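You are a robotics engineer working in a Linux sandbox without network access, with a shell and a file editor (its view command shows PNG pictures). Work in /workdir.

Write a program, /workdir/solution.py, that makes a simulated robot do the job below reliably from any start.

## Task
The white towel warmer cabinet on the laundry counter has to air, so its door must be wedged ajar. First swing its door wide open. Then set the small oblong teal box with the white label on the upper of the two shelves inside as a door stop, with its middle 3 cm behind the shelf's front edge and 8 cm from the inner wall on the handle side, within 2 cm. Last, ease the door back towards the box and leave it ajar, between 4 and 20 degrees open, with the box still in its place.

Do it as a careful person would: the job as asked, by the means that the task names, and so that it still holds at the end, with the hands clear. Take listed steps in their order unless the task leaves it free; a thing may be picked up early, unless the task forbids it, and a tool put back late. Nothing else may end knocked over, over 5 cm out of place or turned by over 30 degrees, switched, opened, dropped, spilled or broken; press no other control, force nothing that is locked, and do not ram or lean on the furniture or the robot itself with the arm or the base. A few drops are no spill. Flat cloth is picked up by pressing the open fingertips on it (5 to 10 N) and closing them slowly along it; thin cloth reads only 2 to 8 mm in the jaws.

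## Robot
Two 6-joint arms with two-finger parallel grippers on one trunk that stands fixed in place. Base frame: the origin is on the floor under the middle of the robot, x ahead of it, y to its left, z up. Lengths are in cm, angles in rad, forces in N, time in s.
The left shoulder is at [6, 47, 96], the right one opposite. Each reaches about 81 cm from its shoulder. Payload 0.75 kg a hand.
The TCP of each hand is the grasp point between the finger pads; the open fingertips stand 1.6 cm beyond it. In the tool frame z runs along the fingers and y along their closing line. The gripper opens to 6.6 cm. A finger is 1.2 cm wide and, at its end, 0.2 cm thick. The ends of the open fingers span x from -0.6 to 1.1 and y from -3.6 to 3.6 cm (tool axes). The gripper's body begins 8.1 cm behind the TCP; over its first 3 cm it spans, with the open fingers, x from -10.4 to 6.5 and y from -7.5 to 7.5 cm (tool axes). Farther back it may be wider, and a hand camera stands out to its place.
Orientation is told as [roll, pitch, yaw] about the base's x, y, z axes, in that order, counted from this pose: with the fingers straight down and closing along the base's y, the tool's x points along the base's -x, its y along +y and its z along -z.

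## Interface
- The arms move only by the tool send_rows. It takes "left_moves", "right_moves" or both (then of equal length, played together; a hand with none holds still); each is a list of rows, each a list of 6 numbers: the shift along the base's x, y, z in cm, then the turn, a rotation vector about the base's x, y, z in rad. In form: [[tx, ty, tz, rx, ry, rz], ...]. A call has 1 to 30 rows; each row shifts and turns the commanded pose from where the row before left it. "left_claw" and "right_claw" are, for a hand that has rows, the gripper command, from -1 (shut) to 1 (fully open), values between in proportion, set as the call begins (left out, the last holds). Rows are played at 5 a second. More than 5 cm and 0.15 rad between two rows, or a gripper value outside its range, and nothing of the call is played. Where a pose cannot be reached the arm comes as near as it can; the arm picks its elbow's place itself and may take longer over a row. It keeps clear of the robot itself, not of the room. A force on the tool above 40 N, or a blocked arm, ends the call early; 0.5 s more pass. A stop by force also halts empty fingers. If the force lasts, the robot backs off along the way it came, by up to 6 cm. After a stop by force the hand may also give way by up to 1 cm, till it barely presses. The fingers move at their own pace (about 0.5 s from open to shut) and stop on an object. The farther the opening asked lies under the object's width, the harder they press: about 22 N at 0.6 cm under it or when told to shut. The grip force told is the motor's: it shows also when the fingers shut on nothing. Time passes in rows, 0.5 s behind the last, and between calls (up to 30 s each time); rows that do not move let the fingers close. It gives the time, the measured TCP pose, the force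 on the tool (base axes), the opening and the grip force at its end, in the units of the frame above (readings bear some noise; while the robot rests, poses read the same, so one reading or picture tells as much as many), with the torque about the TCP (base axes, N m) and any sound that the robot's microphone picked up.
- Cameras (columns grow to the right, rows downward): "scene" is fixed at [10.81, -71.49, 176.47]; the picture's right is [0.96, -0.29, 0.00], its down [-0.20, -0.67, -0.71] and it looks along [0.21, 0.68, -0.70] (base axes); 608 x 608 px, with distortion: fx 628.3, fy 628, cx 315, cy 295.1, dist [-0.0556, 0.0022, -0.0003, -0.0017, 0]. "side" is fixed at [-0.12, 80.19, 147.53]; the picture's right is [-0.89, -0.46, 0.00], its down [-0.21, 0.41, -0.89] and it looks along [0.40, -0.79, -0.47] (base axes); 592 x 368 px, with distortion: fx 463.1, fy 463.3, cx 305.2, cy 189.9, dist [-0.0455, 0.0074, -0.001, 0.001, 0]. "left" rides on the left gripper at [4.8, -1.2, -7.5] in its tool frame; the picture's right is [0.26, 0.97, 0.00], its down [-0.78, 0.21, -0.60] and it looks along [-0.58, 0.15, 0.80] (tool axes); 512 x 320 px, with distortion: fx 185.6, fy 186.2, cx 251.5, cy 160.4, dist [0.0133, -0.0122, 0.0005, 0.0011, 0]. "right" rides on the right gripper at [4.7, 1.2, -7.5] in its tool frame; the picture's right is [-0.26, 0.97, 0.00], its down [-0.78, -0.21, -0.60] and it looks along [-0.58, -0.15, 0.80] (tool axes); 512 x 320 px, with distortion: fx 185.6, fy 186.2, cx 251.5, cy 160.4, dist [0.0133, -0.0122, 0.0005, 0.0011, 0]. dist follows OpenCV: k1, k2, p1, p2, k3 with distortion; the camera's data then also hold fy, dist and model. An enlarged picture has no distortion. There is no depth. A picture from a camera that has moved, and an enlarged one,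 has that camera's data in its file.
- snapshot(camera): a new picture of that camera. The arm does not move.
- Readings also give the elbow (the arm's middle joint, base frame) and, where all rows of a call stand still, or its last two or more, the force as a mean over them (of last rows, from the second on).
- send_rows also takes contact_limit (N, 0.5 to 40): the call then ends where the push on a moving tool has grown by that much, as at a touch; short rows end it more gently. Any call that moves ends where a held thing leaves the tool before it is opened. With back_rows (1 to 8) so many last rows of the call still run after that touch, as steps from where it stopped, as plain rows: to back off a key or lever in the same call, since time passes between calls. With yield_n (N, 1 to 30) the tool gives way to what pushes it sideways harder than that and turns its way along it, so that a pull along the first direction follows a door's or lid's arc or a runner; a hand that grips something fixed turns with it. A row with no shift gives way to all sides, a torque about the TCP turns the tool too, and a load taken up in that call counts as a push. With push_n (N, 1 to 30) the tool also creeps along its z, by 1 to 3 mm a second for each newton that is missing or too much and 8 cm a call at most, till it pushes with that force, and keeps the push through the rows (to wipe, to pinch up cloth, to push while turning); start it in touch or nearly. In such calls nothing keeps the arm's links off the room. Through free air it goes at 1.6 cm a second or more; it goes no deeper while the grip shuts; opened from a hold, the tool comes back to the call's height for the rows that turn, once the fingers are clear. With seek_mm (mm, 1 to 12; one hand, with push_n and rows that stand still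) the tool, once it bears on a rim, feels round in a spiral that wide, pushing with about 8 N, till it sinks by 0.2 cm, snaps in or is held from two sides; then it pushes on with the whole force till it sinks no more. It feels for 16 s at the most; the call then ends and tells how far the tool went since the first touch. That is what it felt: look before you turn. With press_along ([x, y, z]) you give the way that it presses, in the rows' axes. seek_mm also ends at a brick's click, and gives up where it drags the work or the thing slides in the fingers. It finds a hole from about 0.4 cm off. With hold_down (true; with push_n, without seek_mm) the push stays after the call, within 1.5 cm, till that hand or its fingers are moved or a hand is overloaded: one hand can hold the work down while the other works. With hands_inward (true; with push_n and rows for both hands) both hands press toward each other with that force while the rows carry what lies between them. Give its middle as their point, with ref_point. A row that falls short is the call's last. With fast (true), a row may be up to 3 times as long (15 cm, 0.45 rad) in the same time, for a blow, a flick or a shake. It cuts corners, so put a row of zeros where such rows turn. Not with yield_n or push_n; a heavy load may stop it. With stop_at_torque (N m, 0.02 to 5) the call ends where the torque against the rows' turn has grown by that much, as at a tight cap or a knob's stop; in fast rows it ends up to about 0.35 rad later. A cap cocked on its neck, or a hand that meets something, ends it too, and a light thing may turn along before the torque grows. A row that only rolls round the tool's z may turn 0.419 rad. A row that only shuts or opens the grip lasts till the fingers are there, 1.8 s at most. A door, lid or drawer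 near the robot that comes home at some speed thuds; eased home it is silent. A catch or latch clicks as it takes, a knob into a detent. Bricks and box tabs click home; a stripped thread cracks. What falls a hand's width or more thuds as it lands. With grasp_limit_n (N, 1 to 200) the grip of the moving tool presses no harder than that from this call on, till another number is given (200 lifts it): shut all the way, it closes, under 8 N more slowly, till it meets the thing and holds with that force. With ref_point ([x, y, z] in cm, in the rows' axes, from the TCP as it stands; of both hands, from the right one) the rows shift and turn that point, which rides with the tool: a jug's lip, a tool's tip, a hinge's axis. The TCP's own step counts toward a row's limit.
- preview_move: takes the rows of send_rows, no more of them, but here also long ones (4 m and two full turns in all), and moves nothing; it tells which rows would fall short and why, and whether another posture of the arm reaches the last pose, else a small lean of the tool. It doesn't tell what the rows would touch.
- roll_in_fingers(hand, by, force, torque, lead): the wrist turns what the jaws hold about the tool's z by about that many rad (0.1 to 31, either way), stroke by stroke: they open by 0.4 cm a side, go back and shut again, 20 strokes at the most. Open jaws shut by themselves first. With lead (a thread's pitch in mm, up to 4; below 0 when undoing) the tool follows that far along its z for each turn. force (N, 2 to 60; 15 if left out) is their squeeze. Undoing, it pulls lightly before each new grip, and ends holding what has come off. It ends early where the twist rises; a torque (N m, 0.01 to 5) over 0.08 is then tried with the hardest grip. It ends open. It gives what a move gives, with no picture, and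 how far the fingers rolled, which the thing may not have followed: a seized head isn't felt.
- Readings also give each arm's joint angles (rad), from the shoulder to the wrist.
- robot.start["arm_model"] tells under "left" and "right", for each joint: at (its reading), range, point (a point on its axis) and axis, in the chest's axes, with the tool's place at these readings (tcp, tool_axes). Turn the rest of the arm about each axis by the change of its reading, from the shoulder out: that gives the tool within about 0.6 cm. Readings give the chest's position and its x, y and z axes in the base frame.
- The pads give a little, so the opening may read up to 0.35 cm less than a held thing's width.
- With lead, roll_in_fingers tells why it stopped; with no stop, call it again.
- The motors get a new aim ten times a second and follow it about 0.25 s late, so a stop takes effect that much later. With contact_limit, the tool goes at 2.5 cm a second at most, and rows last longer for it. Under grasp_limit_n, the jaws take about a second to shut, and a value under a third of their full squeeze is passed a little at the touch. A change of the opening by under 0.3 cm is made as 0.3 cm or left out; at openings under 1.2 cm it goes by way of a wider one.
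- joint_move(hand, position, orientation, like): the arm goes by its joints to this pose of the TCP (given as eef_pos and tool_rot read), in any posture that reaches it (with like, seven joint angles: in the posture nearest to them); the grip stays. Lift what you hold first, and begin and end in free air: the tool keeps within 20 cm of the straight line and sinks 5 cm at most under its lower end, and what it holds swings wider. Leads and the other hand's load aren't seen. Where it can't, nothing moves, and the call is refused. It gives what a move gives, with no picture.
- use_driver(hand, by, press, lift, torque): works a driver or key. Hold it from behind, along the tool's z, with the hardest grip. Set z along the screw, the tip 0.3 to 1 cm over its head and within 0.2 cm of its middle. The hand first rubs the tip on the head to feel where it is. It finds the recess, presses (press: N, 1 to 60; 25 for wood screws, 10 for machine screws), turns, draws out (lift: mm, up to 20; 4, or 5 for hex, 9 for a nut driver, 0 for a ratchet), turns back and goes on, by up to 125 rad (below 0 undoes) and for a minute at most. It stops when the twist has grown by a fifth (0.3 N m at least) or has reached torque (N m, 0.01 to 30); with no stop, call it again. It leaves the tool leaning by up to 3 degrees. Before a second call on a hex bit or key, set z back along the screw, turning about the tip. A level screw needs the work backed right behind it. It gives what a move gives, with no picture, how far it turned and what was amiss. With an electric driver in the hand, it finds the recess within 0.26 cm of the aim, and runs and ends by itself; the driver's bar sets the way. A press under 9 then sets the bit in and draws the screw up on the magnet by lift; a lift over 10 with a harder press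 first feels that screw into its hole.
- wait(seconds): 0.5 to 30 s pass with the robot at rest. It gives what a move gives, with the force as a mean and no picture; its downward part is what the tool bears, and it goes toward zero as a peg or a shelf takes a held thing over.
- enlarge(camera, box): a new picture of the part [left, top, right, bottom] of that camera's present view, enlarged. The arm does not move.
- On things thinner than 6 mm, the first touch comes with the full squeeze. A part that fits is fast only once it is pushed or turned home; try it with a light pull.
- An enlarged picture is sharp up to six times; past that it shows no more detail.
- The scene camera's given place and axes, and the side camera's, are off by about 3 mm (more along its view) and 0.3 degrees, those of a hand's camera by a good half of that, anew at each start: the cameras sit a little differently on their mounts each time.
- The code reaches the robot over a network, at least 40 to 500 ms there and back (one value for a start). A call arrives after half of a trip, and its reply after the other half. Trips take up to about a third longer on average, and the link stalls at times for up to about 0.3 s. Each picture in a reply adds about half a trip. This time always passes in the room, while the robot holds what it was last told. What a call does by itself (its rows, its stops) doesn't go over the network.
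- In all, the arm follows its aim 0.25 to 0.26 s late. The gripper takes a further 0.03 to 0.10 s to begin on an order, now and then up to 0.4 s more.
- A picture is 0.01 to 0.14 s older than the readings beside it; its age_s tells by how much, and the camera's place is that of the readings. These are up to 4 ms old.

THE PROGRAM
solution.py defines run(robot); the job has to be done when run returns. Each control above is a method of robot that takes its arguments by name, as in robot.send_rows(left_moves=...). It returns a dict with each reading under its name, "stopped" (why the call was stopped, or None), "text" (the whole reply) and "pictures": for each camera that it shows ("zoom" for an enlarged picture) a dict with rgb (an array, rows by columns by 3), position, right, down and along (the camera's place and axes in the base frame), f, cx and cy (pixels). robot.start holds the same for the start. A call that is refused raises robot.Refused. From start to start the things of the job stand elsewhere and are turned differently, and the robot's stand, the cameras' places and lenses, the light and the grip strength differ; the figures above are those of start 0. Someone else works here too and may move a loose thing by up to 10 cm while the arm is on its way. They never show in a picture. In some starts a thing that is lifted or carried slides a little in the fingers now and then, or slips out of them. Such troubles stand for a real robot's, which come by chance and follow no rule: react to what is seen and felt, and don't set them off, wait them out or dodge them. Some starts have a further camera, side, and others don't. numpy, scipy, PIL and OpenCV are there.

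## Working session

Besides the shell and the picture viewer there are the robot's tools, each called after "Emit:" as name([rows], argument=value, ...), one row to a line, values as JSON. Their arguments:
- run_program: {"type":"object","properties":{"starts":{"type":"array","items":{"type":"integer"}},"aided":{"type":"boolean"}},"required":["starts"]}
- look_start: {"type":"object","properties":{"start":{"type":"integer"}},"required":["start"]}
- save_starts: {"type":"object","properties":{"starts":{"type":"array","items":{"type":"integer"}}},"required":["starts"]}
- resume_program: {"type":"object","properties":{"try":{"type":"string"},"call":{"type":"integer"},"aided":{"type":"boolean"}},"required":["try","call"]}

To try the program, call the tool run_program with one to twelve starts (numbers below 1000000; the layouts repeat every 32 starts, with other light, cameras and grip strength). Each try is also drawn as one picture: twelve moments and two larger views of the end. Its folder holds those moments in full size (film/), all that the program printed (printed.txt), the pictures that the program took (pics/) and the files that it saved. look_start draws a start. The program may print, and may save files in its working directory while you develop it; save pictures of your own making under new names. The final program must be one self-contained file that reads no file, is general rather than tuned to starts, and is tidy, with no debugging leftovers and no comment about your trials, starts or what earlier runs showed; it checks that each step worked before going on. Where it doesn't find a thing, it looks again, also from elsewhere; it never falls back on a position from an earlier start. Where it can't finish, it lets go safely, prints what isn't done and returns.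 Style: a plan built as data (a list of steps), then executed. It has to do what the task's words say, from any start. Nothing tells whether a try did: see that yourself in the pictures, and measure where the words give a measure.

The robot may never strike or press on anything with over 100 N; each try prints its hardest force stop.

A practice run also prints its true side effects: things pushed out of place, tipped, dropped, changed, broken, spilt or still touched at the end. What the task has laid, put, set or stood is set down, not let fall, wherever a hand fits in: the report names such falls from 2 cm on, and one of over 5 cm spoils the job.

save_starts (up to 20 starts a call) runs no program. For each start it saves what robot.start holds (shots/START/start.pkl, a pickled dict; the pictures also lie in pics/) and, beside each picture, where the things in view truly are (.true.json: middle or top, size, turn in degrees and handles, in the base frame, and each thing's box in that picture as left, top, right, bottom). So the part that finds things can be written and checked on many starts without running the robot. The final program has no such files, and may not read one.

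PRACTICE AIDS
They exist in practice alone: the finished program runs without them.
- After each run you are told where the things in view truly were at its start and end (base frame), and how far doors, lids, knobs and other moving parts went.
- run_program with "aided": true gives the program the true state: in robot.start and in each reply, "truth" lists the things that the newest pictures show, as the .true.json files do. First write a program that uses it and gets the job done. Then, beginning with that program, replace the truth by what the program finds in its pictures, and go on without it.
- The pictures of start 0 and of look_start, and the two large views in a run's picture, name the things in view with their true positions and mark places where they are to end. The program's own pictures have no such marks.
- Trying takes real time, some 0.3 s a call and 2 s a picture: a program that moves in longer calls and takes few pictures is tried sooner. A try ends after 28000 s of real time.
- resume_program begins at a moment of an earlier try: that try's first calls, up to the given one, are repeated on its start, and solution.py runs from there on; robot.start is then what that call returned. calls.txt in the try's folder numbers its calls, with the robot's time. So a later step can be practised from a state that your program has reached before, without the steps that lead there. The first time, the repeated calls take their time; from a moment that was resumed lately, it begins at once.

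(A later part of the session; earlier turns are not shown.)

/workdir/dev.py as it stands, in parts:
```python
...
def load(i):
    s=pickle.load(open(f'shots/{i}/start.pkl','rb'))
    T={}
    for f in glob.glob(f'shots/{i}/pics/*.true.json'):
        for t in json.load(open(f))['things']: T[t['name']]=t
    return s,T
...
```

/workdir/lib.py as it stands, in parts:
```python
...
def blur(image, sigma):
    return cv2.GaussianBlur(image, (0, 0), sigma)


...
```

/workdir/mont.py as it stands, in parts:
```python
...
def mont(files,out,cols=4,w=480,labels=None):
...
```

```bash
cd /workdir && cat src/e_see.py src/f_rig.py
```

```text
# ---------------------------------------------------------------- seeing

EDGE_BINS = 8
EDGE, PLAIN, BUSY, RED, DARK, TEAL, NOT_TEAL = 0, 8, 9, 10, 11, 12, 13

# Corners (x, y from the pad, z) of two convex pieces that cover a finger in its own camera.
FINGER_HULLS = ([(x, y, 1.7) for x in (-0.6, 1.1) for y in (-0.05, 0.3)] + [
    (x, y, -4.3) for x, y in ((-2.6, -0.05), (2.2, -0.05), (2.2, 2.6), (-2.6, 2.6))],
    [(x, y, z) for x in (-2.6, 2.6) for y in (-0.05, 4.2) for z in (-3.4, -6.0)])


def blur(image, sigma):
    return cv2.GaussianBlur(image, (0, 0), sigma)


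def ramp(values, low, high):
    return np.clip((values - low) / (high - low), 0, 1)


class View:
    """A picture with maps of its cues; what the robot hides in it counts for nothing."""

    def __init__(self, picture):
        self.picture = picture
        self.frame = pose(picture["position"], np.transpose([picture[k] for k in ("right", "down", "along")]))
        self.size = np.array(picture["rgb"].shape[1::-1])
        self.hidden = np.zeros(picture["rgb"].shape[:2], np.uint8)
        self.rgb = blur(picture["rgb"].astype(np.float32), 0.9)
        self.cues, self.blurred = None, {}

    def pixels(self, points):
        """Pixels of points in the camera's axes, and which of them lie in the picture."""
        p = self.picture
        depth = np.maximum(points[..., 2], 0.1)
        x, y = points[..., 0] / depth, points[..., 1] / depth
        k1, k2, p1, p2, k3 = p.get("dist", np.zeros(5))
        r2 = np.minimum(x * x + y * y, 3.0)
        gain = 1 + r2 * (k1 + r2 * (k2 + r2 * k3))
        u = (x * gain + 2 * p1 * x * y + p2 * (r2 + 2 * x * x)) * p["f"] + p["cx"]
        v = (y * gain + 2 * p2 * x * y + p1 * (r2 + 2 * y * y)) * p.get("fy", p["f"]) + p["cy"]
        inside = (points[..., 2] > 0.5) & (u > 1) & (v > 1) & (u < self.size[0] - 2) & (v < self.size[1] - 2)
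        return np.stack([u, v], -1), inside

    def project(self, points):
        return self.pixels(apply(inv(self.frame), points))

    def in_sight(self, points):
        """Which points lie in the picture and not behind the robot."""
        uv, inside = self.project(points)
        u, v = np.where(inside[:, None], uv, 0).astype(int).T
        return inside & (self.hidden[v, u] == 0)

    def hide_balls(self, middles, radii):
        seen = apply(inv(self.frame), middles)
        for (u, v), depth, radius in zip(self.pixels(seen)[0], seen[:, 2], radii):
            if depth > radius + 2 and max(abs(u), abs(v)) < 3000:
                cv2.circle(self.hidden, (int(u), int(v)), int((radius + 0.7) * self.picture["f"] / depth), 1, -1)

    def hide_fingers(self, tool, opening):
        for side, corners in itertools.product((-1, 1), FINGER_HULLS):
            points = (np.array(corners) + (0, opening / 2, 0)) * (1, side, 1)
            outline = self.project(apply(tool, points))[0].clip(-5000, 5000).astype(np.int32)
            cv2.fillConvexPoly(self.hidden, cv2.convexHull(outline), 1)
        near = cv2.dilate(self.hidden, np.ones((25, 25), np.uint8))
        black = (self.rgb.max(2) < 0.4 * np.percentile(self.rgb.max(2), 90)) & (self.teal() < 0.3)
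        self.hidden = cv2.dilate(near & black.astype(np.uint8), np.ones((7, 7), np.uint8))

    def teal(self):
        red, green, blue = np.moveaxis(self.rgb, 2, 0)
        return ramp((np.minimum(green, 1.15 * blue) - red) / (green + 25), -0.02, 0.14)

    def find_cues(self):
        logs = np.log(self.rgb + 70)
        colour = np.dstack([logs.mean(2), 2 * (logs[..., 0] - logs[..., 1]), 1.7 * (logs[..., 1] - logs[..., 2])])
        gx, gy = (cv2.Sobel(blur(colour, 0.6), cv2.CV_32F, *d) / 8 for d in ((1, 0), (0, 1)))
        along, across = (gx * gx - gy * gy).sum(2), 2 * (gx * gy).sum(2)
        strength, normal = np.sqrt(np.hypot(along, across)), np.arctan2(across, along) / 2
        rows, columns = np.indices(strength.shape, np.float32)
        crest = np.all([strength >= cv2.remap(strength, columns + s * np.cos(normal), rows + s * np.sin(normal),
                                              cv2.INTER_LINEAR) for s in (-1, 1)], 0)
        grain = 1.6 * np.percentile(strength, 30)
        edge = crest * (0.7 * ramp(strength, grain, grain + 0.009) + 0.3 * ramp(strength, grain, 0.05))
        cues = [edge * ramp(np.cos(2 * normal - 2 * np.pi * b / EDGE_BINS), 0.4, 0.92) for b in range(EDGE_BINS)]
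        red, green, blue = np.moveaxis(self.rgb, 2, 0)
        bright = self.rgb.mean(2) / np.percentile(self.rgb.mean(2), 90)
        detail = np.abs(logs.mean(2) - cv2.medianBlur(logs.mean(2), 5)) + 1.5 * strength
        cues += [ramp(bright, 0.35, 0.6) - 1 - ramp(blur(edge, 1.5), 0, 0.2), ramp(blur(detail, 1.0), 0.015, 0.07),
                 ramp(red / (np.maximum(green, blue) + 10), 1.5, 2.0) * ramp(blue / (green + 5), 0.55, 0.75),
                 1 - ramp(bright, 0.4, 0.75), self.teal(), -self.teal()]
        usual = [0] * EDGE_BINS + [-0.4, 0.2, 0.1, 0.5, 0.4, -0.15]
        return [((cue - u) * (self.hidden == 0)).astype(np.float32) for cue, u in zip(cues, usual)]

    def maps(self, scale):
        """All cues blurred to a scale in pixels, one under the other."""
        if self.cues is None:
            self.cues = self.find_cues()
        if scale not in self.blurred:
            lines = [np.minimum(blur(c, scale) * scale * 2.5, 1) for c in self.cues[:EDGE_BINS]]
            lines = [m - 0.8 * cv2.blur(m, (int(6 * scale) + 15,) * 2) for m in lines]
            self.blurred[scale] = np.vstack(lines + [blur(c, 0.8 * scale) for c in self.cues[EDGE_BINS:]])
        return self.blurred[scale]

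    def evidence(self, frames, marks, middle, scale):
        """How well the marks fit at each of the frames, which all lie near the frame middle."""
        points, ways, cues, weights = marks[:, :3], marks[:, 3:6], marks[:, 6], marks[:, 7]
        way = self.project(apply(middle, points + 0.1 * ways))[0] - self.project(apply(middle, points))[0]
        bins = np.round(np.arctan2(way[:, 0], -way[:, 1]) / np.pi * EDGE_BINS) % EDGE_BINS
        uv, inside = self.pixels(apply((inv(self.frame) @ frames).astype(np.float32), points).astype(np.float32))
        uv[..., 1] += np.where(cues == EDGE, bins, cues) * self.size[1]
        uv[~inside] = -10
        return cv2.remap(self.maps(scale), uv.astype(np.float32), None, cv2.INTER_LINEAR) @ weights


def dots(points, cue, weight, way=(0, 0, 0)):
    """Marks: rows of a point, an edge's direction, the cue expected there and a weight."""
    points = np.reshape(points, (-1, 3))
    return np.column_stack([points, np.broadcast_to(way, points.shape), np.tile([cue, weight], (len(points), 1))])


def stroke(a, b, cue=EDGE, weight=1.0, pitch=1.5):
    a, b = np.array(a, float), np.array(b, float)
    length = np.linalg.norm(b - a)
    count = max(int(length / pitch), 1)
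    return dots(a + np.outer((np.arange(count) + 0.5) / count, b - a), cue, weight, (b - a) / length)


def patch(low, high, cue, weight, pitch=4.0):
    ticks = [np.linspace(a, b, int((b - a) / pitch) + 1 + (b > a)) for a, b in zip(low, high)]
    return dots(list(itertools.product(*ticks)), cue, weight)


def outline(corners, rounding, eye, crease=0.3, pitch=1.5):
    """Edge marks of a block with rounded edges as it is seen from the eye."""
    inner = np.array(corners, float) + [[rounding], [-rounding]]
    marks = [np.zeros((0, 8))]
    for axis, sides in itertools.product(range(3), itertools.product((0, 1), repeat=2)):
        others = [a for a in range(3) if a != axis]
        ends, outward = inner.copy(), np.zeros((2, 3))
        ends[:, others] = inner[sides, others]
        outward[(0, 1), others] = 2 * np.array(sides) - 1
        facing = outward @ (eye - ends[0]) > rounding
        if facing.all() and crease:
            marks.append(stroke(*(ends + 0.7 * rounding * outward.sum(0)), weight=crease, pitch=pitch))
        elif facing.any() and not facing.all():
            rim = np.cross(eye - ends[0], np.eye(3)[axis])
            rim *= np.sign(rim @ outward[~facing][0]) / np.linalg.norm(rim)
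            marks.append(stroke(*(ends + rounding * rim), pitch=pitch))
    return np.vstack(marks)


def unshaded(marks, eye, blocks, shrink=0.35):
    """The marks that none of the blocks hides from the eye; all in the marks' frame."""
    keep = np.ones(len(marks), bool)
    for frame, corners in blocks:
        start, end = apply(inv(frame), eye), apply(inv(frame), marks[:, :3])
        limits = np.array(corners, float) + [[shrink], [-shrink]]
        shares = (limits[:, None] - start) / (end - start + 1e-9)
        keep &= np.maximum(shares.min(0).max(1), 0) >= np.minimum(shares.max(0).min(1), 1)
    return marks[keep]


def cabinet_blocks(angle):
    return [(np.eye(4), c) for c in (BODY, PLINTH, WALLS[0])] + [(door_frame(np.eye(4), angle), DOOR)]


def body_marks(eye, angle):
    """What the cabinet's body shows to an eye in its frame."""
    front = BODY[0][0]
    marks = [outline(BODY, 0.8, eye), outline(PLINTH, 0.4, eye) * ([1] * 7 + [0.7]),
             patch((1.2, -36.2, 83.7), (1.2, -35.4, 85.1), RED, 2.0, 0.7),
             patch((6, BODY[0][1], 90), (27, BODY[0][1], 112), PLAIN, 0.5, 5),
             patch((front, -35, 92), (front, -7, 109), DARK, 0.8)]
    for (y0, z0), (y1, z1) in (MOUTH, RIM):
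        marks += [stroke((front, y0 + 1, z), (front, y1 - 1, z)) for z in (z0, z1)]
        marks += [stroke((front, y, z0 + 1), (front, y, z1 - 1)) for y in (y0, y1)]
    marks += [stroke((SHELF_FRONT, -38, z), (SHELF_FRONT, -3.6, z), weight=0.7) for z in (SHELF_Z, SHELF_Z - 1.2)]
    marks = np.vstack(marks)
    blocks = cabinet_blocks(angle)
    inner = (marks[:, 0] == SHELF_FRONT) & (eye[0] < 0)
    return np.vstack([unshaded(marks[~inner], eye, blocks), unshaded(marks[inner], eye, blocks[1:])])


def door_marks(eye, angle):
    """What the door shows, in the door's frame, to an eye in the cabinet's frame."""
    back = inv(door_frame(np.eye(4), angle))
    eye = apply(back, eye)
    sweep = np.linspace(0, np.pi, 21)
    bow = np.stack([HANDLE[0] * np.sin(sweep) ** 0.55, 0 * sweep + HANDLE[1], HANDLE[2] + 5 * np.cos(sweep)], 1)
    rosettes = [(-0.2, HANDLE[1] + 0.7 * np.cos(a), HANDLE[2] + z + 0.7 * np.sin(a))
                for z in (-5, 5) for a in np.arange(6) * np.pi / 3]
    marks = [outline(DOOR, 0.8, eye), dots(np.nan_to_num(bow), BUSY, 1.3), dots(rosettes, BUSY, 1.0),
             stroke((0, -17.5, 111.1), (0, -11, 111.1), BUSY, 1.0, 1.0),
             patch((0, -30, 90), (0, -3, 107), PLAIN, 0.7), patch((DOOR[1][0], -38, 90), (DOOR[1][0], -4, 112), PLAIN, 0.6)]
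    marks += [stroke((0, HANDLE[1] + y, 92), (0, HANDLE[1] + y, 110), PLAIN, 0.4) for y in (-2.2, 2.6)]
    return unshaded(np.vstack(marks), eye, [(back @ frame, corners) for frame, corners in cabinet_blocks(angle)])


def climb(judge, start, spread, scales, rng, count=300):
    """The parameters near start with the most evidence, sought from coarse scales to fine ones.

    judge(parameters, middle, scale) gives the evidence; spread is how far each may be off.
    """
    start, spread = np.array(start, float), np.array(spread, float)
    middle, cloud = start, np.diag(spread ** 2) * 1.5
    for scale in scales:
        for _ in range(4):
            tries = np.vstack([middle, rng.multivariate_normal(middle, cloud, count)])
            cost = (((tries - start) / np.maximum(spread, 1e-9)) ** 2).sum(1)
            merit = judge(tries, middle, scale) - 0.7 * cost
            best = tries[np.argsort(-merit)[:count // 10]]
            cloud = 0.25 * cloud + 0.9 * (best - middle).T @ (best - middle) / len(best)
            middle = best.mean(0)
    return middle, float(judge(middle[None], middle, scales[-1])[0])


def cabinet_evidence(view, frames, angles, middle, angle, scale):
    eye = apply(inv(middle), view.frame[:3, 3])
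    return (view.evidence(frames, body_marks(eye, angle), middle, scale)
            + view.evidence(door_frame(frames, angles), door_marks(eye, angle), door_frame(middle, angle), scale))


def on_floor(parameters):
    """Frames from rows of x, y, z and yaw."""
    return pose(parameters[..., :3], rot(2, parameters[..., 3]))


def search_cabinet(view, rng):
    """The shut cabinet's frame as a fixed camera sees it, and its lead over any other place."""
    def judge(tries, middle, scale):
        return cabinet_evidence(view, on_floor(tries), 0.0, on_floor(middle), 0.0, scale)

    found = []
    cell = options(np.arange(-9, 10, 1.5), np.arange(-9, 10, 1.5), [0], np.array([-4, 0, 4]) * DEG).T
    for middle in options((52, 71), np.arange(-30, 70, 19), [0], np.arange(-24, 25, 12) * DEG).T:
        merit = judge(middle + cell, middle, 4)
        found.append((merit.max(), middle + cell[merit.argmax()]))
    seeds = sorted(found, key=lambda f: -f[0])[:5]
    fits = sorted((climb(judge, seed, (2, 2, 0, 3 * DEG), (2.5, 1.2), rng, 120) for _, seed in seeds),
                  key=lambda f: -f[1])
    best, merit = climb(judge, fits[0][0], (0.7, 0.7, 0.5, DEG), (1.2, 1.2), rng)
    rival = max([m for p, m in fits if np.linalg.norm(p[:2] - best[:2]) > 5], default=0.0)
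    return on_floor(best), merit, merit - rival


# ---------------------------------------------------------------- moving the arms

class Rig:
    """The robot's controls in terms of poses, with the newest readings."""

    def __init__(self, robot):
        self.robot, self.reading = robot, robot.start
        self.arms = {hand: Arm(hand, robot.start) for hand in HANDS}
        self.cameras = [c for c in robot.start["pictures"] if c not in HANDS]
        self.rng = np.random.default_rng(0)

    def tool(self, hand):
        roll, pitch, yaw = self.reading[hand + "_tool_rot"]
        return pose(self.reading[hand + "_eef_pos"], rot(2, yaw) @ rot(1, pitch) @ rot(0, roll) @ rot(1, np.pi))

    def joints(self, hand):
        return self.arms[hand].joints(self.reading)

    def opening(self, hand):
        return self.reading[hand + "_grip_width"]

    def other_arm(self, hand):
        other = HANDS[1 - HANDS.index(hand)]
        return self.arms[other].blocks(self.joints(other))

    def send(self, hand, rows, **settings):
        """Plays the rows; tells whether they ran without a stop."""
        for first in range(0, len(rows), 30):
            self.reading = self.robot.send_rows(**{hand + "_moves": rows[first:first + 30]}, **settings)
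            if self.reading["stopped"]:
                print("stopped:", self.reading["stopped"])
                return False
        return True

    def grip(self, hand, opening, **settings):
        claw = float(np.clip(2 * opening / JAW_OPEN - 1, -1, 1))
        self.send(hand, [[0.0] * 6] * 4, **{hand + "_claw": claw}, **settings)
        return self.opening(hand)

    def follow(self, hand, tools, step=2.5, **settings):
        """Moves through the poses by step cm a row; tells whether the hand got to the last."""
        tools = [self.tool(hand), *tools]
        postures = self.arms[hand].solve(np.array(tools))[0]
        costs = [max(np.linalg.norm(b[:3, 3] - a[:3, 3]) / step,
                     np.linalg.norm(rotvec(b[:3, :3] @ a[:3, :3].T)) / (0.04 * step),
                     np.abs(wrap(change)).max() / 0.16, 1e-6)
                 for a, b, change in zip(tools, tools[1:], np.diff(postures, axis=0))]
        along = np.r_[0, np.cumsum(costs)]
        rows, last = [], tools[0]
        for at in np.linspace(0, along[-1], int(along[-1]) + 2)[1:]:
            i = min(np.searchsorted(along, at, "right"), len(costs)) - 1
            here = between(tools[i], tools[i + 1], (at - along[i]) / costs[i])
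            rows.append(np.r_[here[:3, 3] - last[:3, 3], rotvec(here[:3, :3] @ last[:3, :3].T)].tolist())
            last = here
        return self.send(hand, rows, **settings) and self.miss(hand, tools[-1]) < 3.0

    def miss(self, hand, target):
        """How far the hand is from a pose, with a turn of 10 degrees counted as about 2 cm."""
        tool = self.tool(hand)
        return max(np.linalg.norm(tool[:3, 3] - target[:3, 3]),
                   12 * np.linalg.norm(rotvec(tool[:3, :3] @ target[:3, :3].T)))

    def settle(self, hand, target, within=0.25):
        """Takes out what the soft joints have left between the hand and the pose."""
        for _ in range(4):
            if self.miss(hand, target) < within or not self.follow(hand, [target], 1.0):
                break
        return self.miss(hand, target) < 1.0

    def travel(self, hand, target, blocks, step=2.5):
        """Moves through free air, round the blocks; tells whether the hand got there."""
        arm, blocks = self.arms[hand], blocks + self.other_arm(hand)
        for _ in range(3):
            ends = np.array([self.joints(hand), arm.solve(target)[0]])
            opening = self.opening(hand)
            end_gaps, end_room = arm.gaps(ends, opening, blocks), np.minimum(arm.room(ends), 0)

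            def slack(q):
                far = np.linalg.norm(q[:, None] - ends, axis=-1)
                needed = np.minimum((end_gaps - 0.4 + 5 * np.maximum(far - 0.1, 0)[..., None]).min(1), 4.0)
                room = np.minimum((end_room - 0.02 + 0.3 * far).min(1), 0)
                return np.minimum((arm.gaps(q, opening, blocks) - needed).min(1), arm.room(q) - room)

            way = line(self.tool(hand), target, 40)
            postures = arm.solve(way)[0]
            jumps = np.abs(np.diff(np.vstack([ends[0], postures]), axis=0)).max()
            if jumps > 0.25 or slack(postures).min() < 0:
                route = find_route(*ends, slack, self.rng)
                if route is None:
                    return False
                way = arm.links(np.vstack([np.linspace(a, b, int(np.abs(b - a).max() / 0.03) + 2)[1:]
                                           for a, b in zip(route, route[1:])]))[2]
            if self.follow(hand, way, step):
                return True
        return False

    def picture(self, camera):
        return self.robot.snapshot(camera=camera)["pictures"][camera]
```

```bash
cd /workdir && cat src/x_exp.py dev.py vis.py t2.py showlog.py mont.py build.sh mklib.sh pr.sh
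```

```text
import pickle
class Spy:
    Refused=Exception
    def __init__(s,r): s.r=r; s.start=r.start; s.log=[]; s.last=r.start; s.truth={t['name']:t for t in r.start.get('truth',[])}
    def __getattr__(s,n):
        def f(**k):
            o=getattr(s.r,n)(**k)
            for t in o.get('truth',[]): s.truth[t['name']]=t
            if 'time_s' in o: s.last=o
            if n=='send_rows':
                h='left' if 'left_moves' in k else 'right'
                ex=[l for l in o['text'].split('\n') if not l.startswith(('left','right','chest','time'))]
                print('  t%.1f'%o['time_s'],h,len(k[h+'_moves']),o[h+'_eef_pos'],'F',o[h+'_wrist_force'],'w',o[h+'_grip_width'],o[h+'_gripper_force'],np.round(np.delete(o[h+'_joint angles'],2),2),ex or '')
            return o
        return f
def run(robot):
    robot=Spy(robot);g=Rig(robot)
    piv=np.array(robot.truth['towel warmer door']['pivot']);piv[2]=0;cab=pose(piv)
    log=[]
    def look(tag,*cams):
        pics={c:g.picture(c) for c in cams}
        T=robot.truth;print(tag,'angle',T['towel warmer door']['now'],'box',T['slide box']['centre'],T['slide box']['yaw'],T['slide box']['tilt'])
        log.append(dict(tag=tag,pics=pics,truth=dict(T),reading={k:v for k,v in g.reading.items() if k!='pictures'}))
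        pickle.dump(log,open('log.pkl','wb'))
        return T['towel warmer door']['now']*DEG
    bl=room_blocks(cab)+[(cab,((-23,-200,0),(35,4,87)))]
    A=np.arange(0,66,5)*DEG
    P=plan_pull(g.arms,cab,A,bl);k=max(k for k in range(len(A)) if P[k][0]>2.9);m,h,gp=P[k]
    print('pull',A[k]/DEG,m,h)
    G=cab@gp
    g.grip(h,HANDLE_OPENING)
    print(g.travel(h,G@pose((0,0,-12)),bl+door_blocks(cab,0)));look('far',h,'scene')
    g.follow(h,[G@pose((0,0,-6))],1.5);g.settle(h,G@pose((0,0,-6)));look('near',h)
    g.follow(h,[G],1.0);g.settle(h,G);look('at',h)
    g.grip(h,0)
    print(g.follow(h,door_frame(cab,np.linspace(0,8*DEG,10)[1:])@gp,0.6));look('pop',h,'scene')
    print(g.follow(h,door_frame(cab,np.linspace(8*DEG,A[k],20)[1:])@gp,1.3));look('pulled','scene')
    g.grip(h,HANDLE_OPENING);g.follow(h,[g.tool(h)@pose((0,0,-7))],1.2);a=look('released',h,'scene','side')
    def push(a,goal):
        for _ in range(4):
            if abs(a-goal)<3*DEG: break
            m,h,st,e=plan_push(g.arms,cab,a,goal,bl);print(' push %.0f->%.0f'%(a/DEG,e/DEG),round(m,1),h,st[:3],st[3:]/DEG)
            op=goal>a;lead=-LEAD_IN if op else LEAD_IN
            pp=lambda x:push_poses(g.arms[h],cab,x,st[None],op)[0]
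            g.grip(h,0)
            if not g.travel(h,pp(a+lead),bl+door_blocks(cab,a)): print('travel failed');return a
            look('before push',h,'scene')
            print(g.follow(h,[pp(x) for x in np.linspace(a+lead,e,25)[1:]],1.0));g.settle(h,pp(e),0.4);look('pushed','scene')
            g.follow(h,[pp(x) for x in np.linspace(e,e+lead,4)[1:]],1.5);g.grip(h,6.6);a=look('after push',h,'scene','side')
            if abs(a-goal)>3*DEG:
                sh=g.arms[h].shoulder;g.travel(h,pose(sh+[10,-12 if h=='left' else 0,25],aim(-50*DEG if h=='left' else 0,70*DEG)),bl+door_blocks(cab,a))
        return a
    a=push(a,96*DEG)
    B=pose(robot.truth['slide box']['centre'])
    gb=pose((-2.5,0,0.3),aim(0,30*DEG))
    goal=cab@pose((6.2,-31,103.55))
    bl0=room_blocks(cab)+door_blocks(cab,a)
    print(g.travel(h,cab@pose((-16,-30,108),aim(0,35*DEG)),bl+door_blocks(cab,a)));look('inside',h,'scene','side')
    print(g.travel(h,shifted(goal@gb,(-11,0,2)),bl+door_blocks(cab,a)));look('inside2',h)
    print(g.travel(h,B@pose((-1,0,0),aim(0,55*DEG))@pose((0,0,-14)),bl0));look('box high',h,'scene')
    G=B@gb
    for d in (10,6,0):
        g.follow(h,[G@pose((0,0,-d))],1.2);g.settle(h,G@pose((0,0,-d)));look('box %d'%d,h)
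    g.grip(h,0);look('gripped',h)
    g.follow(h,[shifted(G,(0,0,3))],1.0);look('lifted',h,'scene')
    print(g.travel(h,shifted(goal@gb,(-12,0,2)),bl0,1.8));g.settle(h,shifted(goal@gb,(-12,0,2)));look('front',h,'scene','side')
    g.follow(h,[shifted(goal@gb,(0,0,1.5))],1.2);g.settle(h,shifted(goal@gb,(0,0,1.5)));look('over',h,'scene')
    g.follow(h,[shifted(goal@gb,(0,0,-0.3))],0.5);g.settle(h,goal@gb);look('down',h)
    g.grip(h,6.6);look('open',h)
    g.follow(h,[g.tool(h)@pose((0,0,-9))],1.0);look('back',h,'scene')
    g.travel(h,cab@pose((-18,-32,112),aim(0,35*DEG)),bl+door_blocks(cab,a));look('check',h,'scene','side')
    a=push(a,11*DEG)
    print(robot.truth)
import pickle,json,glob,numpy as np,os,cv2
def load(i):
    s=pickle.load(open(f'shots/{i}/start.pkl','rb'))
    T={}
    for f in glob.glob(f'shots/{i}/pics/*.true.json'):
        for t in json.load(open(f))['things']: T[t['name']]=t
    return s,T
def loadpic(f):
    p=json.load(open(f.replace('.png','.json')))
    p={k:(np.array(v) if isinstance(v,list) else v) for k,v in p.items()}
    p['rgb']=cv2.imread(f)[:,:,::-1].copy();return p
def proj(p,X):
    d=np.asarray(X,float)-p['position']
    z=d@p['along'];x=d@p['right']/z;y=d@p['down']/z
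    if 'dist' in p:
        k1,k2,p1,p2,k3=p['dist'];r2=x*x+y*y;g=1+r2*(k1+r2*(k2+r2*k3))
        x,y=x*g+2*p1*x*y+p2*(r2+2*x*x),y*g+p1*(r2+2*y*y)+2*p2*x*y
    return np.stack([x*p['f']+p['cx'],y*p.get('fy',p['f'])+p['cy']],-1)
def ray(p,uv):
    K=np.array([[p['f'],0,p['cx']],[0,p.get('fy',p['f']),p['cy']],[0,0,1]])
    n=cv2.undistortPoints(np.array(uv,float).reshape(-1,1,2),K,np.array(p.get('dist',np.zeros(5)),float)).reshape(-1,2)
    d=n[:,:1]*p['right']+n[:,1:]*p['down']+p['along']
    return d/np.linalg.norm(d,axis=1,keepdims=True)
def ortho(p,org,a,b,ra,rb,s):
    A,B=np.meshgrid(np.arange(ra[0],ra[1],np.sign(ra[1]-ra[0])/s),np.arange(rb[0],rb[1],np.sign(rb[1]-rb[0])/s))
    X=np.array(org,float)+A[...,None]*np.array(a)+B[...,None]*np.array(b)
    uv=proj(p,X).astype(np.float32)
    im=cv2.remap(p['rgb'],uv[...,0],uv[...,1],cv2.INTER_CUBIC).astype(np.float32)
    H,W=p['rgb'].shape[:2]
    bad=(uv[...,0]<0)|(uv[...,1]<0)|(uv[...,0]>W-1)|(uv[...,1]>H-1)
    im[bad]=np.nan
    return im
def grid(im,ra,rb,s,step=5):
    im=np.nan_to_num(im).clip(0,255).astype(np.uint8)[:,:,::-1].copy()
    for v in range(-200,200,step):
        x=int(round((v-ra[0])*s*np.sign(ra[1]-ra[0])))
        if 0<=x<im.shape[1]: cv2.putText(im,str(v),(x+2,10),0,0.35,(0,255,255));im[::4,x]=(255,0,0)
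        y=int(round((v-rb[0])*s*np.sign(rb[1]-rb[0])))
        if 0<=y<im.shape[0]: cv2.putText(im,str(v),(0,y-2),0,0.35,(0,255,255));im[y,::4]=(255,0,0)
    return im
from lib import *
import dev,pickle
from mont import mont
COL={0:(0,255,0),8:(255,128,0),9:(0,255,255),10:(255,0,255),11:(255,255,255),12:(255,0,0),13:(0,0,255)}
class FakeRobot:
    def __init__(s,start): s.start=start
def mkview(pic,reading,cam,arm_model=None):
    st=dict(reading);st['pictures']={}
    if 'arm_model' not in st: st['arm_model']=S0['arm_model']
    g=Rig(FakeRobot(st));v=View(pic)
    if cam in HANDS: v.hide_fingers(g.tool(cam),g.opening(cam))
    for h in HANDS:
        if h!=cam:
            m,r=g.arms[h].balls(g.joints(h),g.opening(h));v.hide_balls(m[0],r)
    return v,g
S0=dev.load(0)[0]
def draw(v,items,sc=1,hid=True):
    im=v.picture['rgb'][:,:,::-1].copy()
    if hid: im[v.hidden>0,2]+=((255-im[v.hidden>0,2])*.3).astype(np.uint8)
    im=cv2.resize(im,None,fx=sc,fy=sc,interpolation=cv2.INTER_CUBIC)
    for fr,mk in items:
        uv,ok=v.project(apply(fr,mk[:,:3]))
        for p,c in zip(uv[ok],mk[ok,6]): cv2.circle(im,tuple((((p+.5)*sc-.5)*16).astype(int)),16,COL[int(c)],-1,cv2.LINE_AA,4)
    return im
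def cabitems(v,cab,a):
    eye=apply(inv(cab),v.frame[:3,3]);return [(cab,body_marks(eye,a)),(door_frame(cab,a),door_marks(eye,a))]
from vis import *
import sys,time,os
cam=sys.argv[1];ids=[int(x) for x in sys.argv[2:]] or sorted(int(x) for x in os.listdir('shots'))
rng=np.random.default_rng(0);ims=[];E=[]
for i in ids:
    s,T=dev.load(i);piv=np.array(T['towel warmer door']['pivot']);piv[2]=0
    if cam not in s['pictures']: continue
    t=time.time();v,g=mkview(s['pictures'][cam],s,cam);cab,m,lead=search_cabinet(v,rng)
    e=np.r_[apply(cab,[0,-21,0])-piv-[0,-21,0],yaw_of(cab)/DEG];E.append(e)
    print(i,e.round(2),'merit %.0f lead %.0f t %.1f'%(m,lead,time.time()-t))
    if len(ims)<6: ims.append(draw(v,cabitems(v,cab,0),1.5))
print(np.median(E,0),np.std(E,0));mont(ims,'v/a.png',3,640)
import pickle,sys,cv2
from mont import mont
L=pickle.load(open(sys.argv[1]+'/log.pkl','rb'));cams=sys.argv[2].split(',');tags=sys.argv[5].split(',') if len(sys.argv)>5 else None
ims=[];lab=[]
for k,e in enumerate(L):
    for c,p in e['pics'].items():
        if (c in cams or ('hand' in cams and c in('left','right'))) and (not tags or e['tag'] in tags): ims.append(p['rgb'][:,:,::-1].copy());lab.append(f"{k} {e['tag']} {c}")
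mont(ims,'v/a.png',int(sys.argv[3]),int(sys.argv[4]),lab)
import cv2,numpy as np,sys
def mont(files,out,cols=4,w=480,labels=None):
    ims=[]
    for k,f in enumerate(files):
        im=cv2.imread(f) if isinstance(f,str) else f
        s=w/im.shape[1]; im=cv2.resize(im,None,fx=s,fy=s,interpolation=cv2.INTER_AREA if s<1 else cv2.INTER_CUBIC)
        lab=labels[k] if labels else (f if isinstance(f,str) else str(k))
        cv2.putText(im,str(lab)[-40:],(3,14),0,0.45,(0,255,255),1)
        ims.append(im)
    rows=[]
    for r in range(0,len(ims),cols):
        rr=ims[r:r+cols];H=max(i.shape[0] for i in rr)
        row=np.zeros((H,w*cols,3),np.uint8)
        for k,i in enumerate(rr): row[:i.shape[0],k*w:k*w+i.shape[1]]=i[:,:w]
        rows.append(row)
    cv2.imwrite(out,np.vstack(rows))
if __name__=='__main__':
    mont(sys.argv[4:],sys.argv[1],int(sys.argv[2]),int(sys.argv[3]))
cd /workdir; cat "$@" > solution.py
cd /workdir; cat src/a_head.py src/b_geom.py src/c_arm.py src/d_plan.py src/e_see.py src/f_rig.py > lib.py
sed -e "s/\['stops so far[^']*'\]//" -e 's/  */ /g' "$1/printed.txt" | grep -v "^{" | cut -c1-${2:-200}
```

```bash
cd /workdir && python3 - <<'E'
from mont import mont
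import glob
mont([glob.glob(f'shots/{i}/pics/*scene.png')[0] for i in range(16)],'v/a.png',4,480,list(range(16)))
mont([glob.glob(f'shots/{i}/pics/*scene.png')[0] for i in range(16,32)],'v/b.png',4,480,list(range(16,32)))
E
```

```text
(no output)
```

View /workdir/v/a.png

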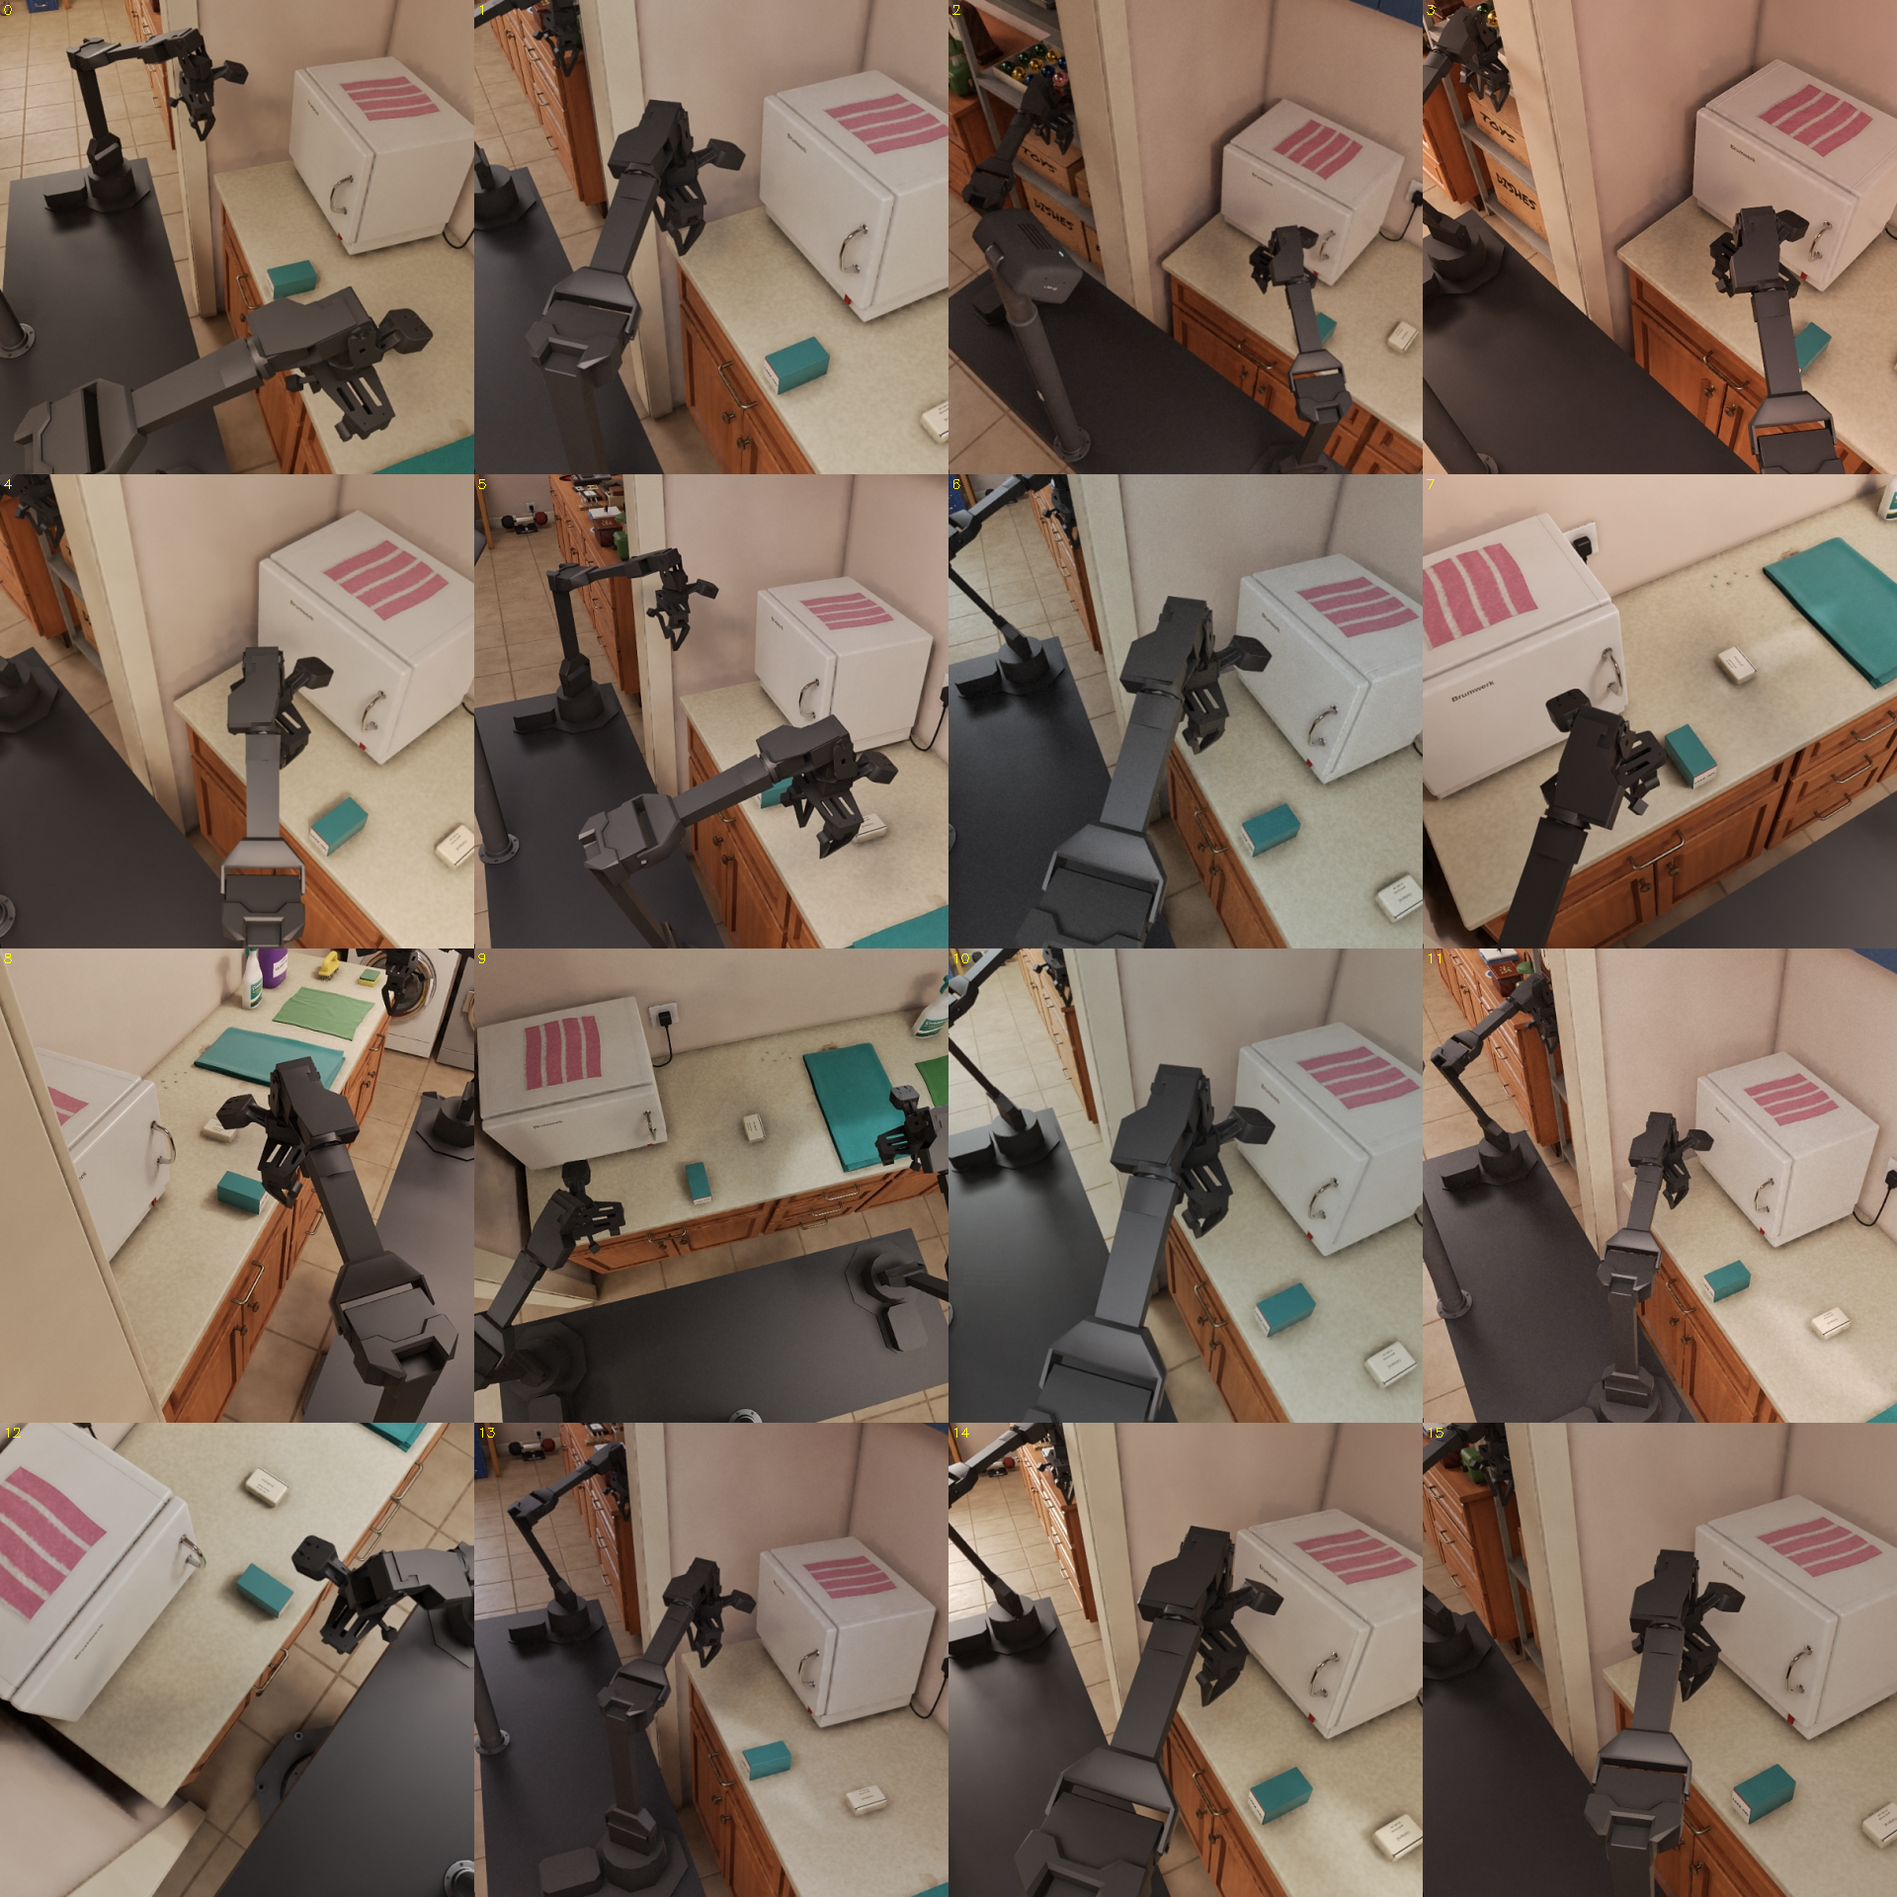

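View /workdir/v/b.png

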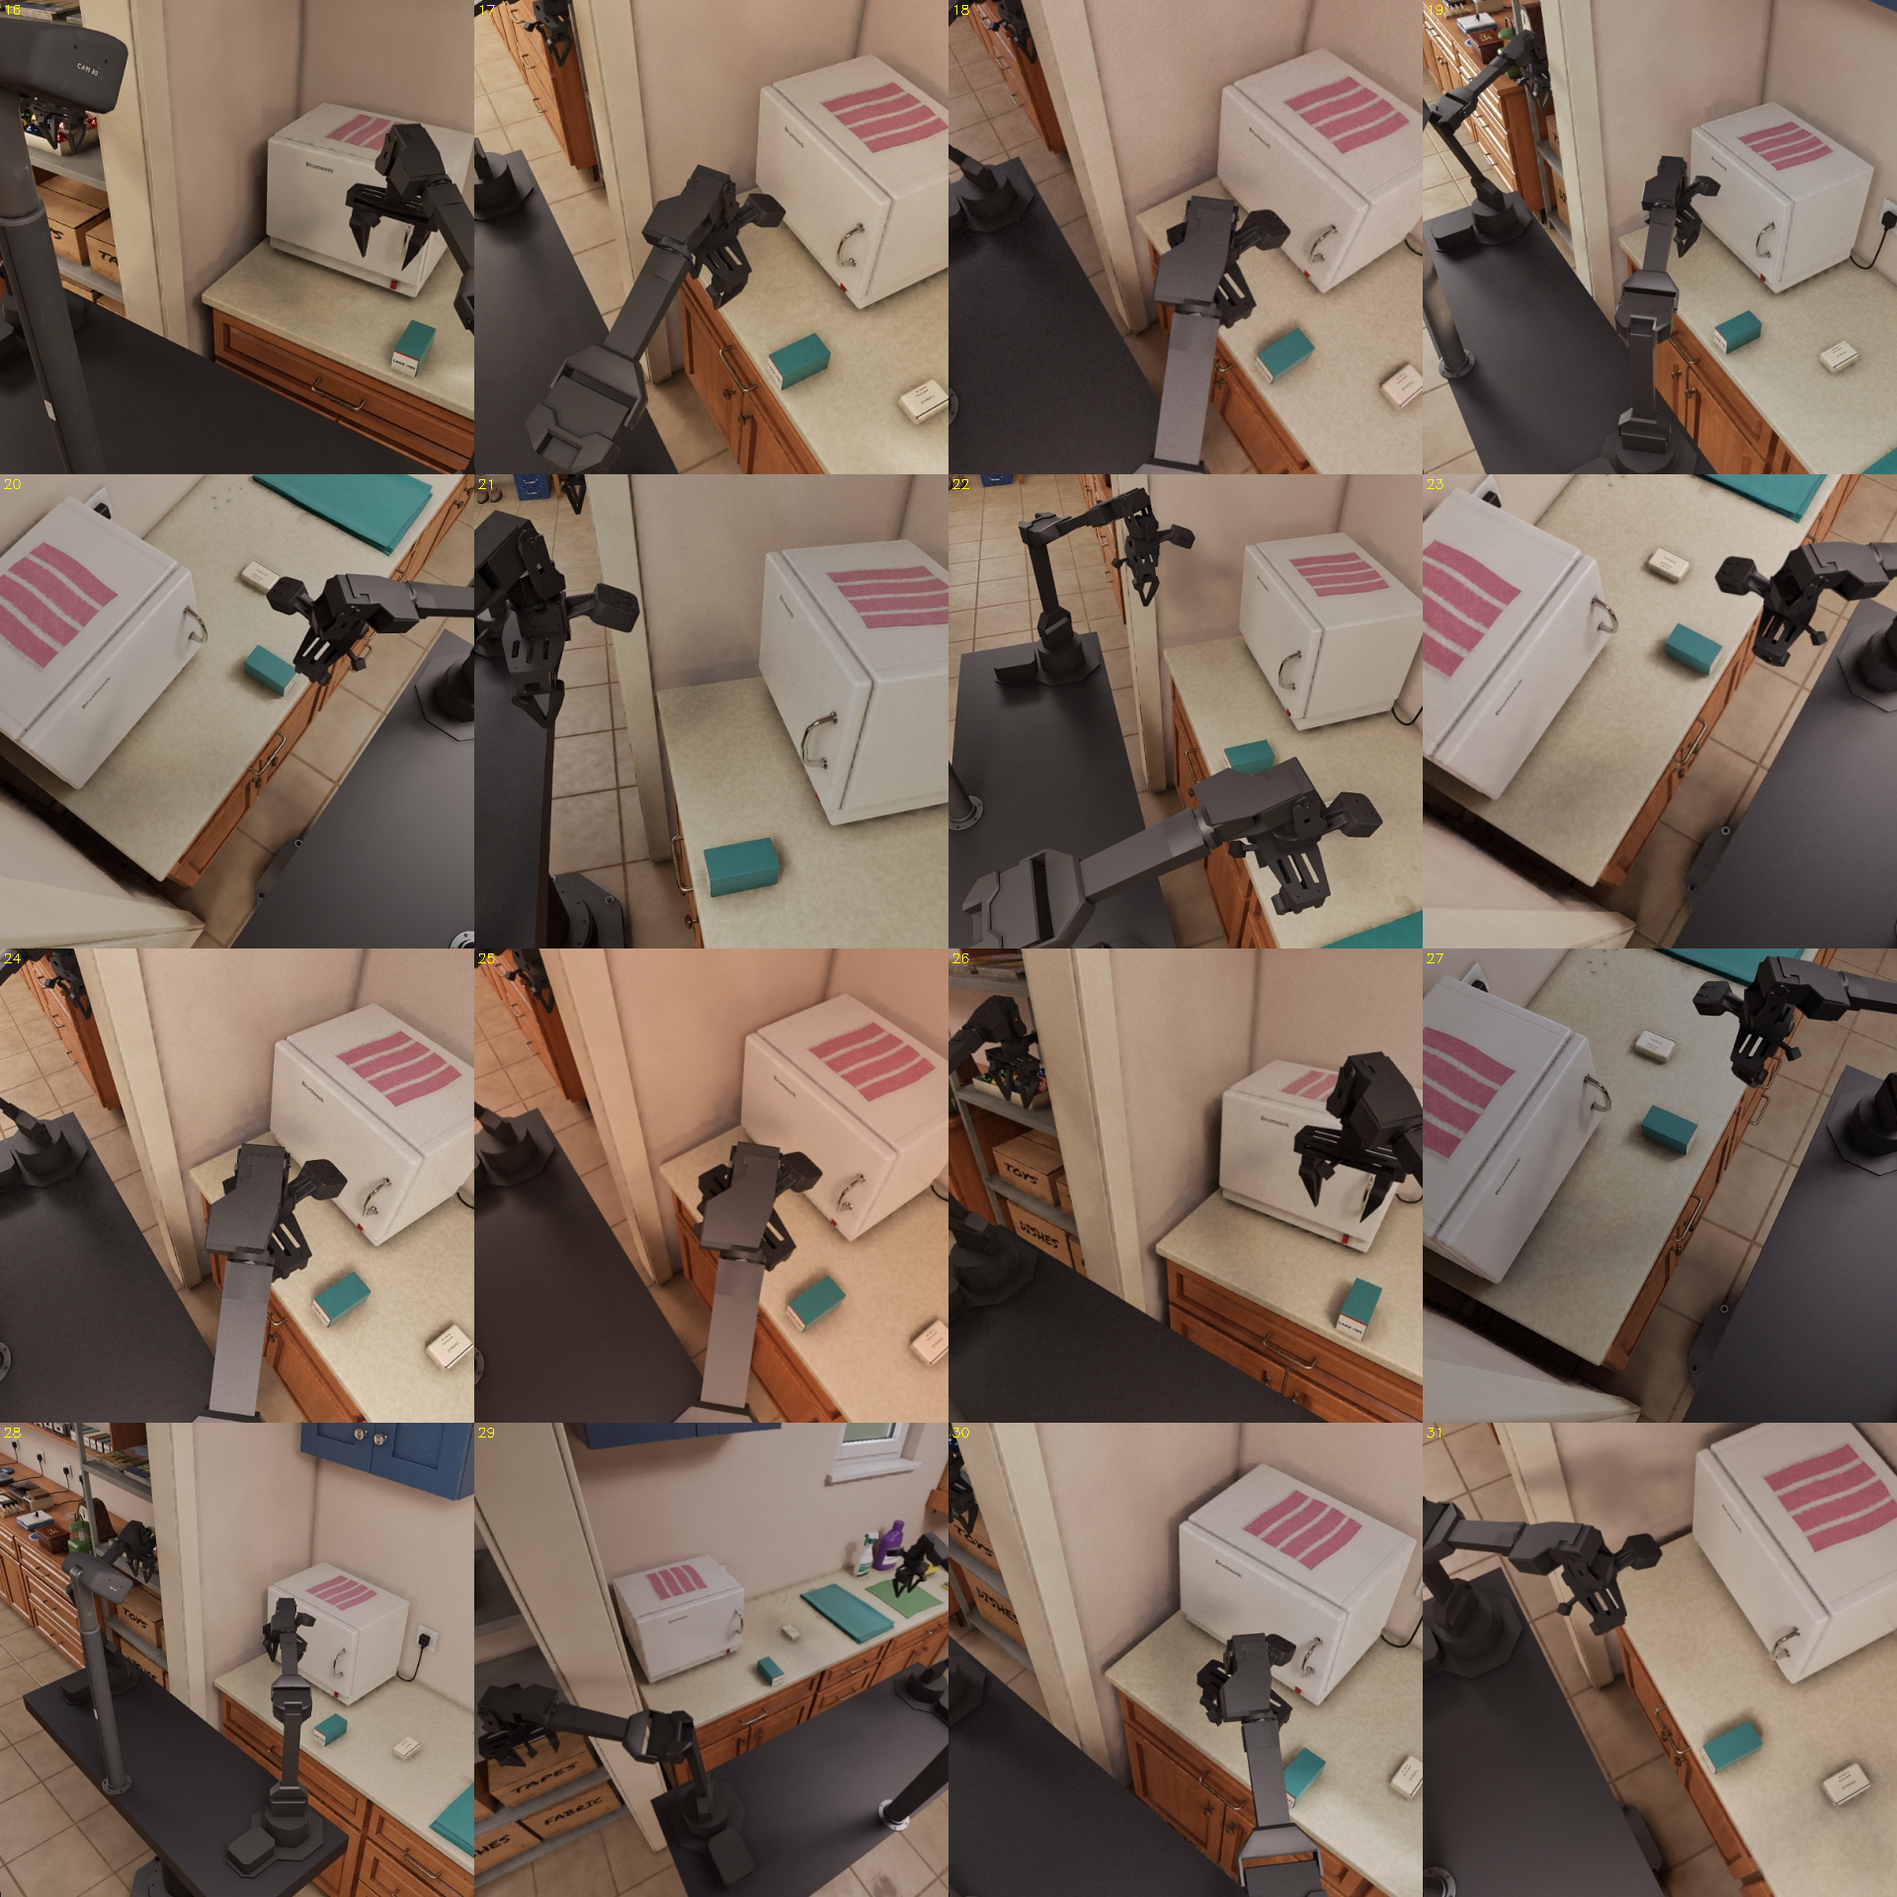

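```bash
cd /workdir && cat > o8.py <<'E'
from vis import *
ims=[]
for i in (0,3,4,6,8,10,12,18,21,25,27,28,29,30,31,16):
    s,T=dev.load(i);rgb=blur(s['pictures']['scene']['rgb'].astype(np.float32),2)
    L=np.log(rgb+8);br=rgb.mean(2)/np.percentile(rgb.mean(2),90)
    c=L[...,2]-(L[...,0]+L[...,1])/2
    m=br>0.6
    med=np.median(c[m])
    im=((c-med)*900+100).clip(0,255)*m
    ims.append(cv2.applyColorMap(im.astype(np.uint8),cv2.COLORMAP_JET))
mont(ims,'v/a.png',4,400)
E
python3 o8.py
```

```text
(no output)
```

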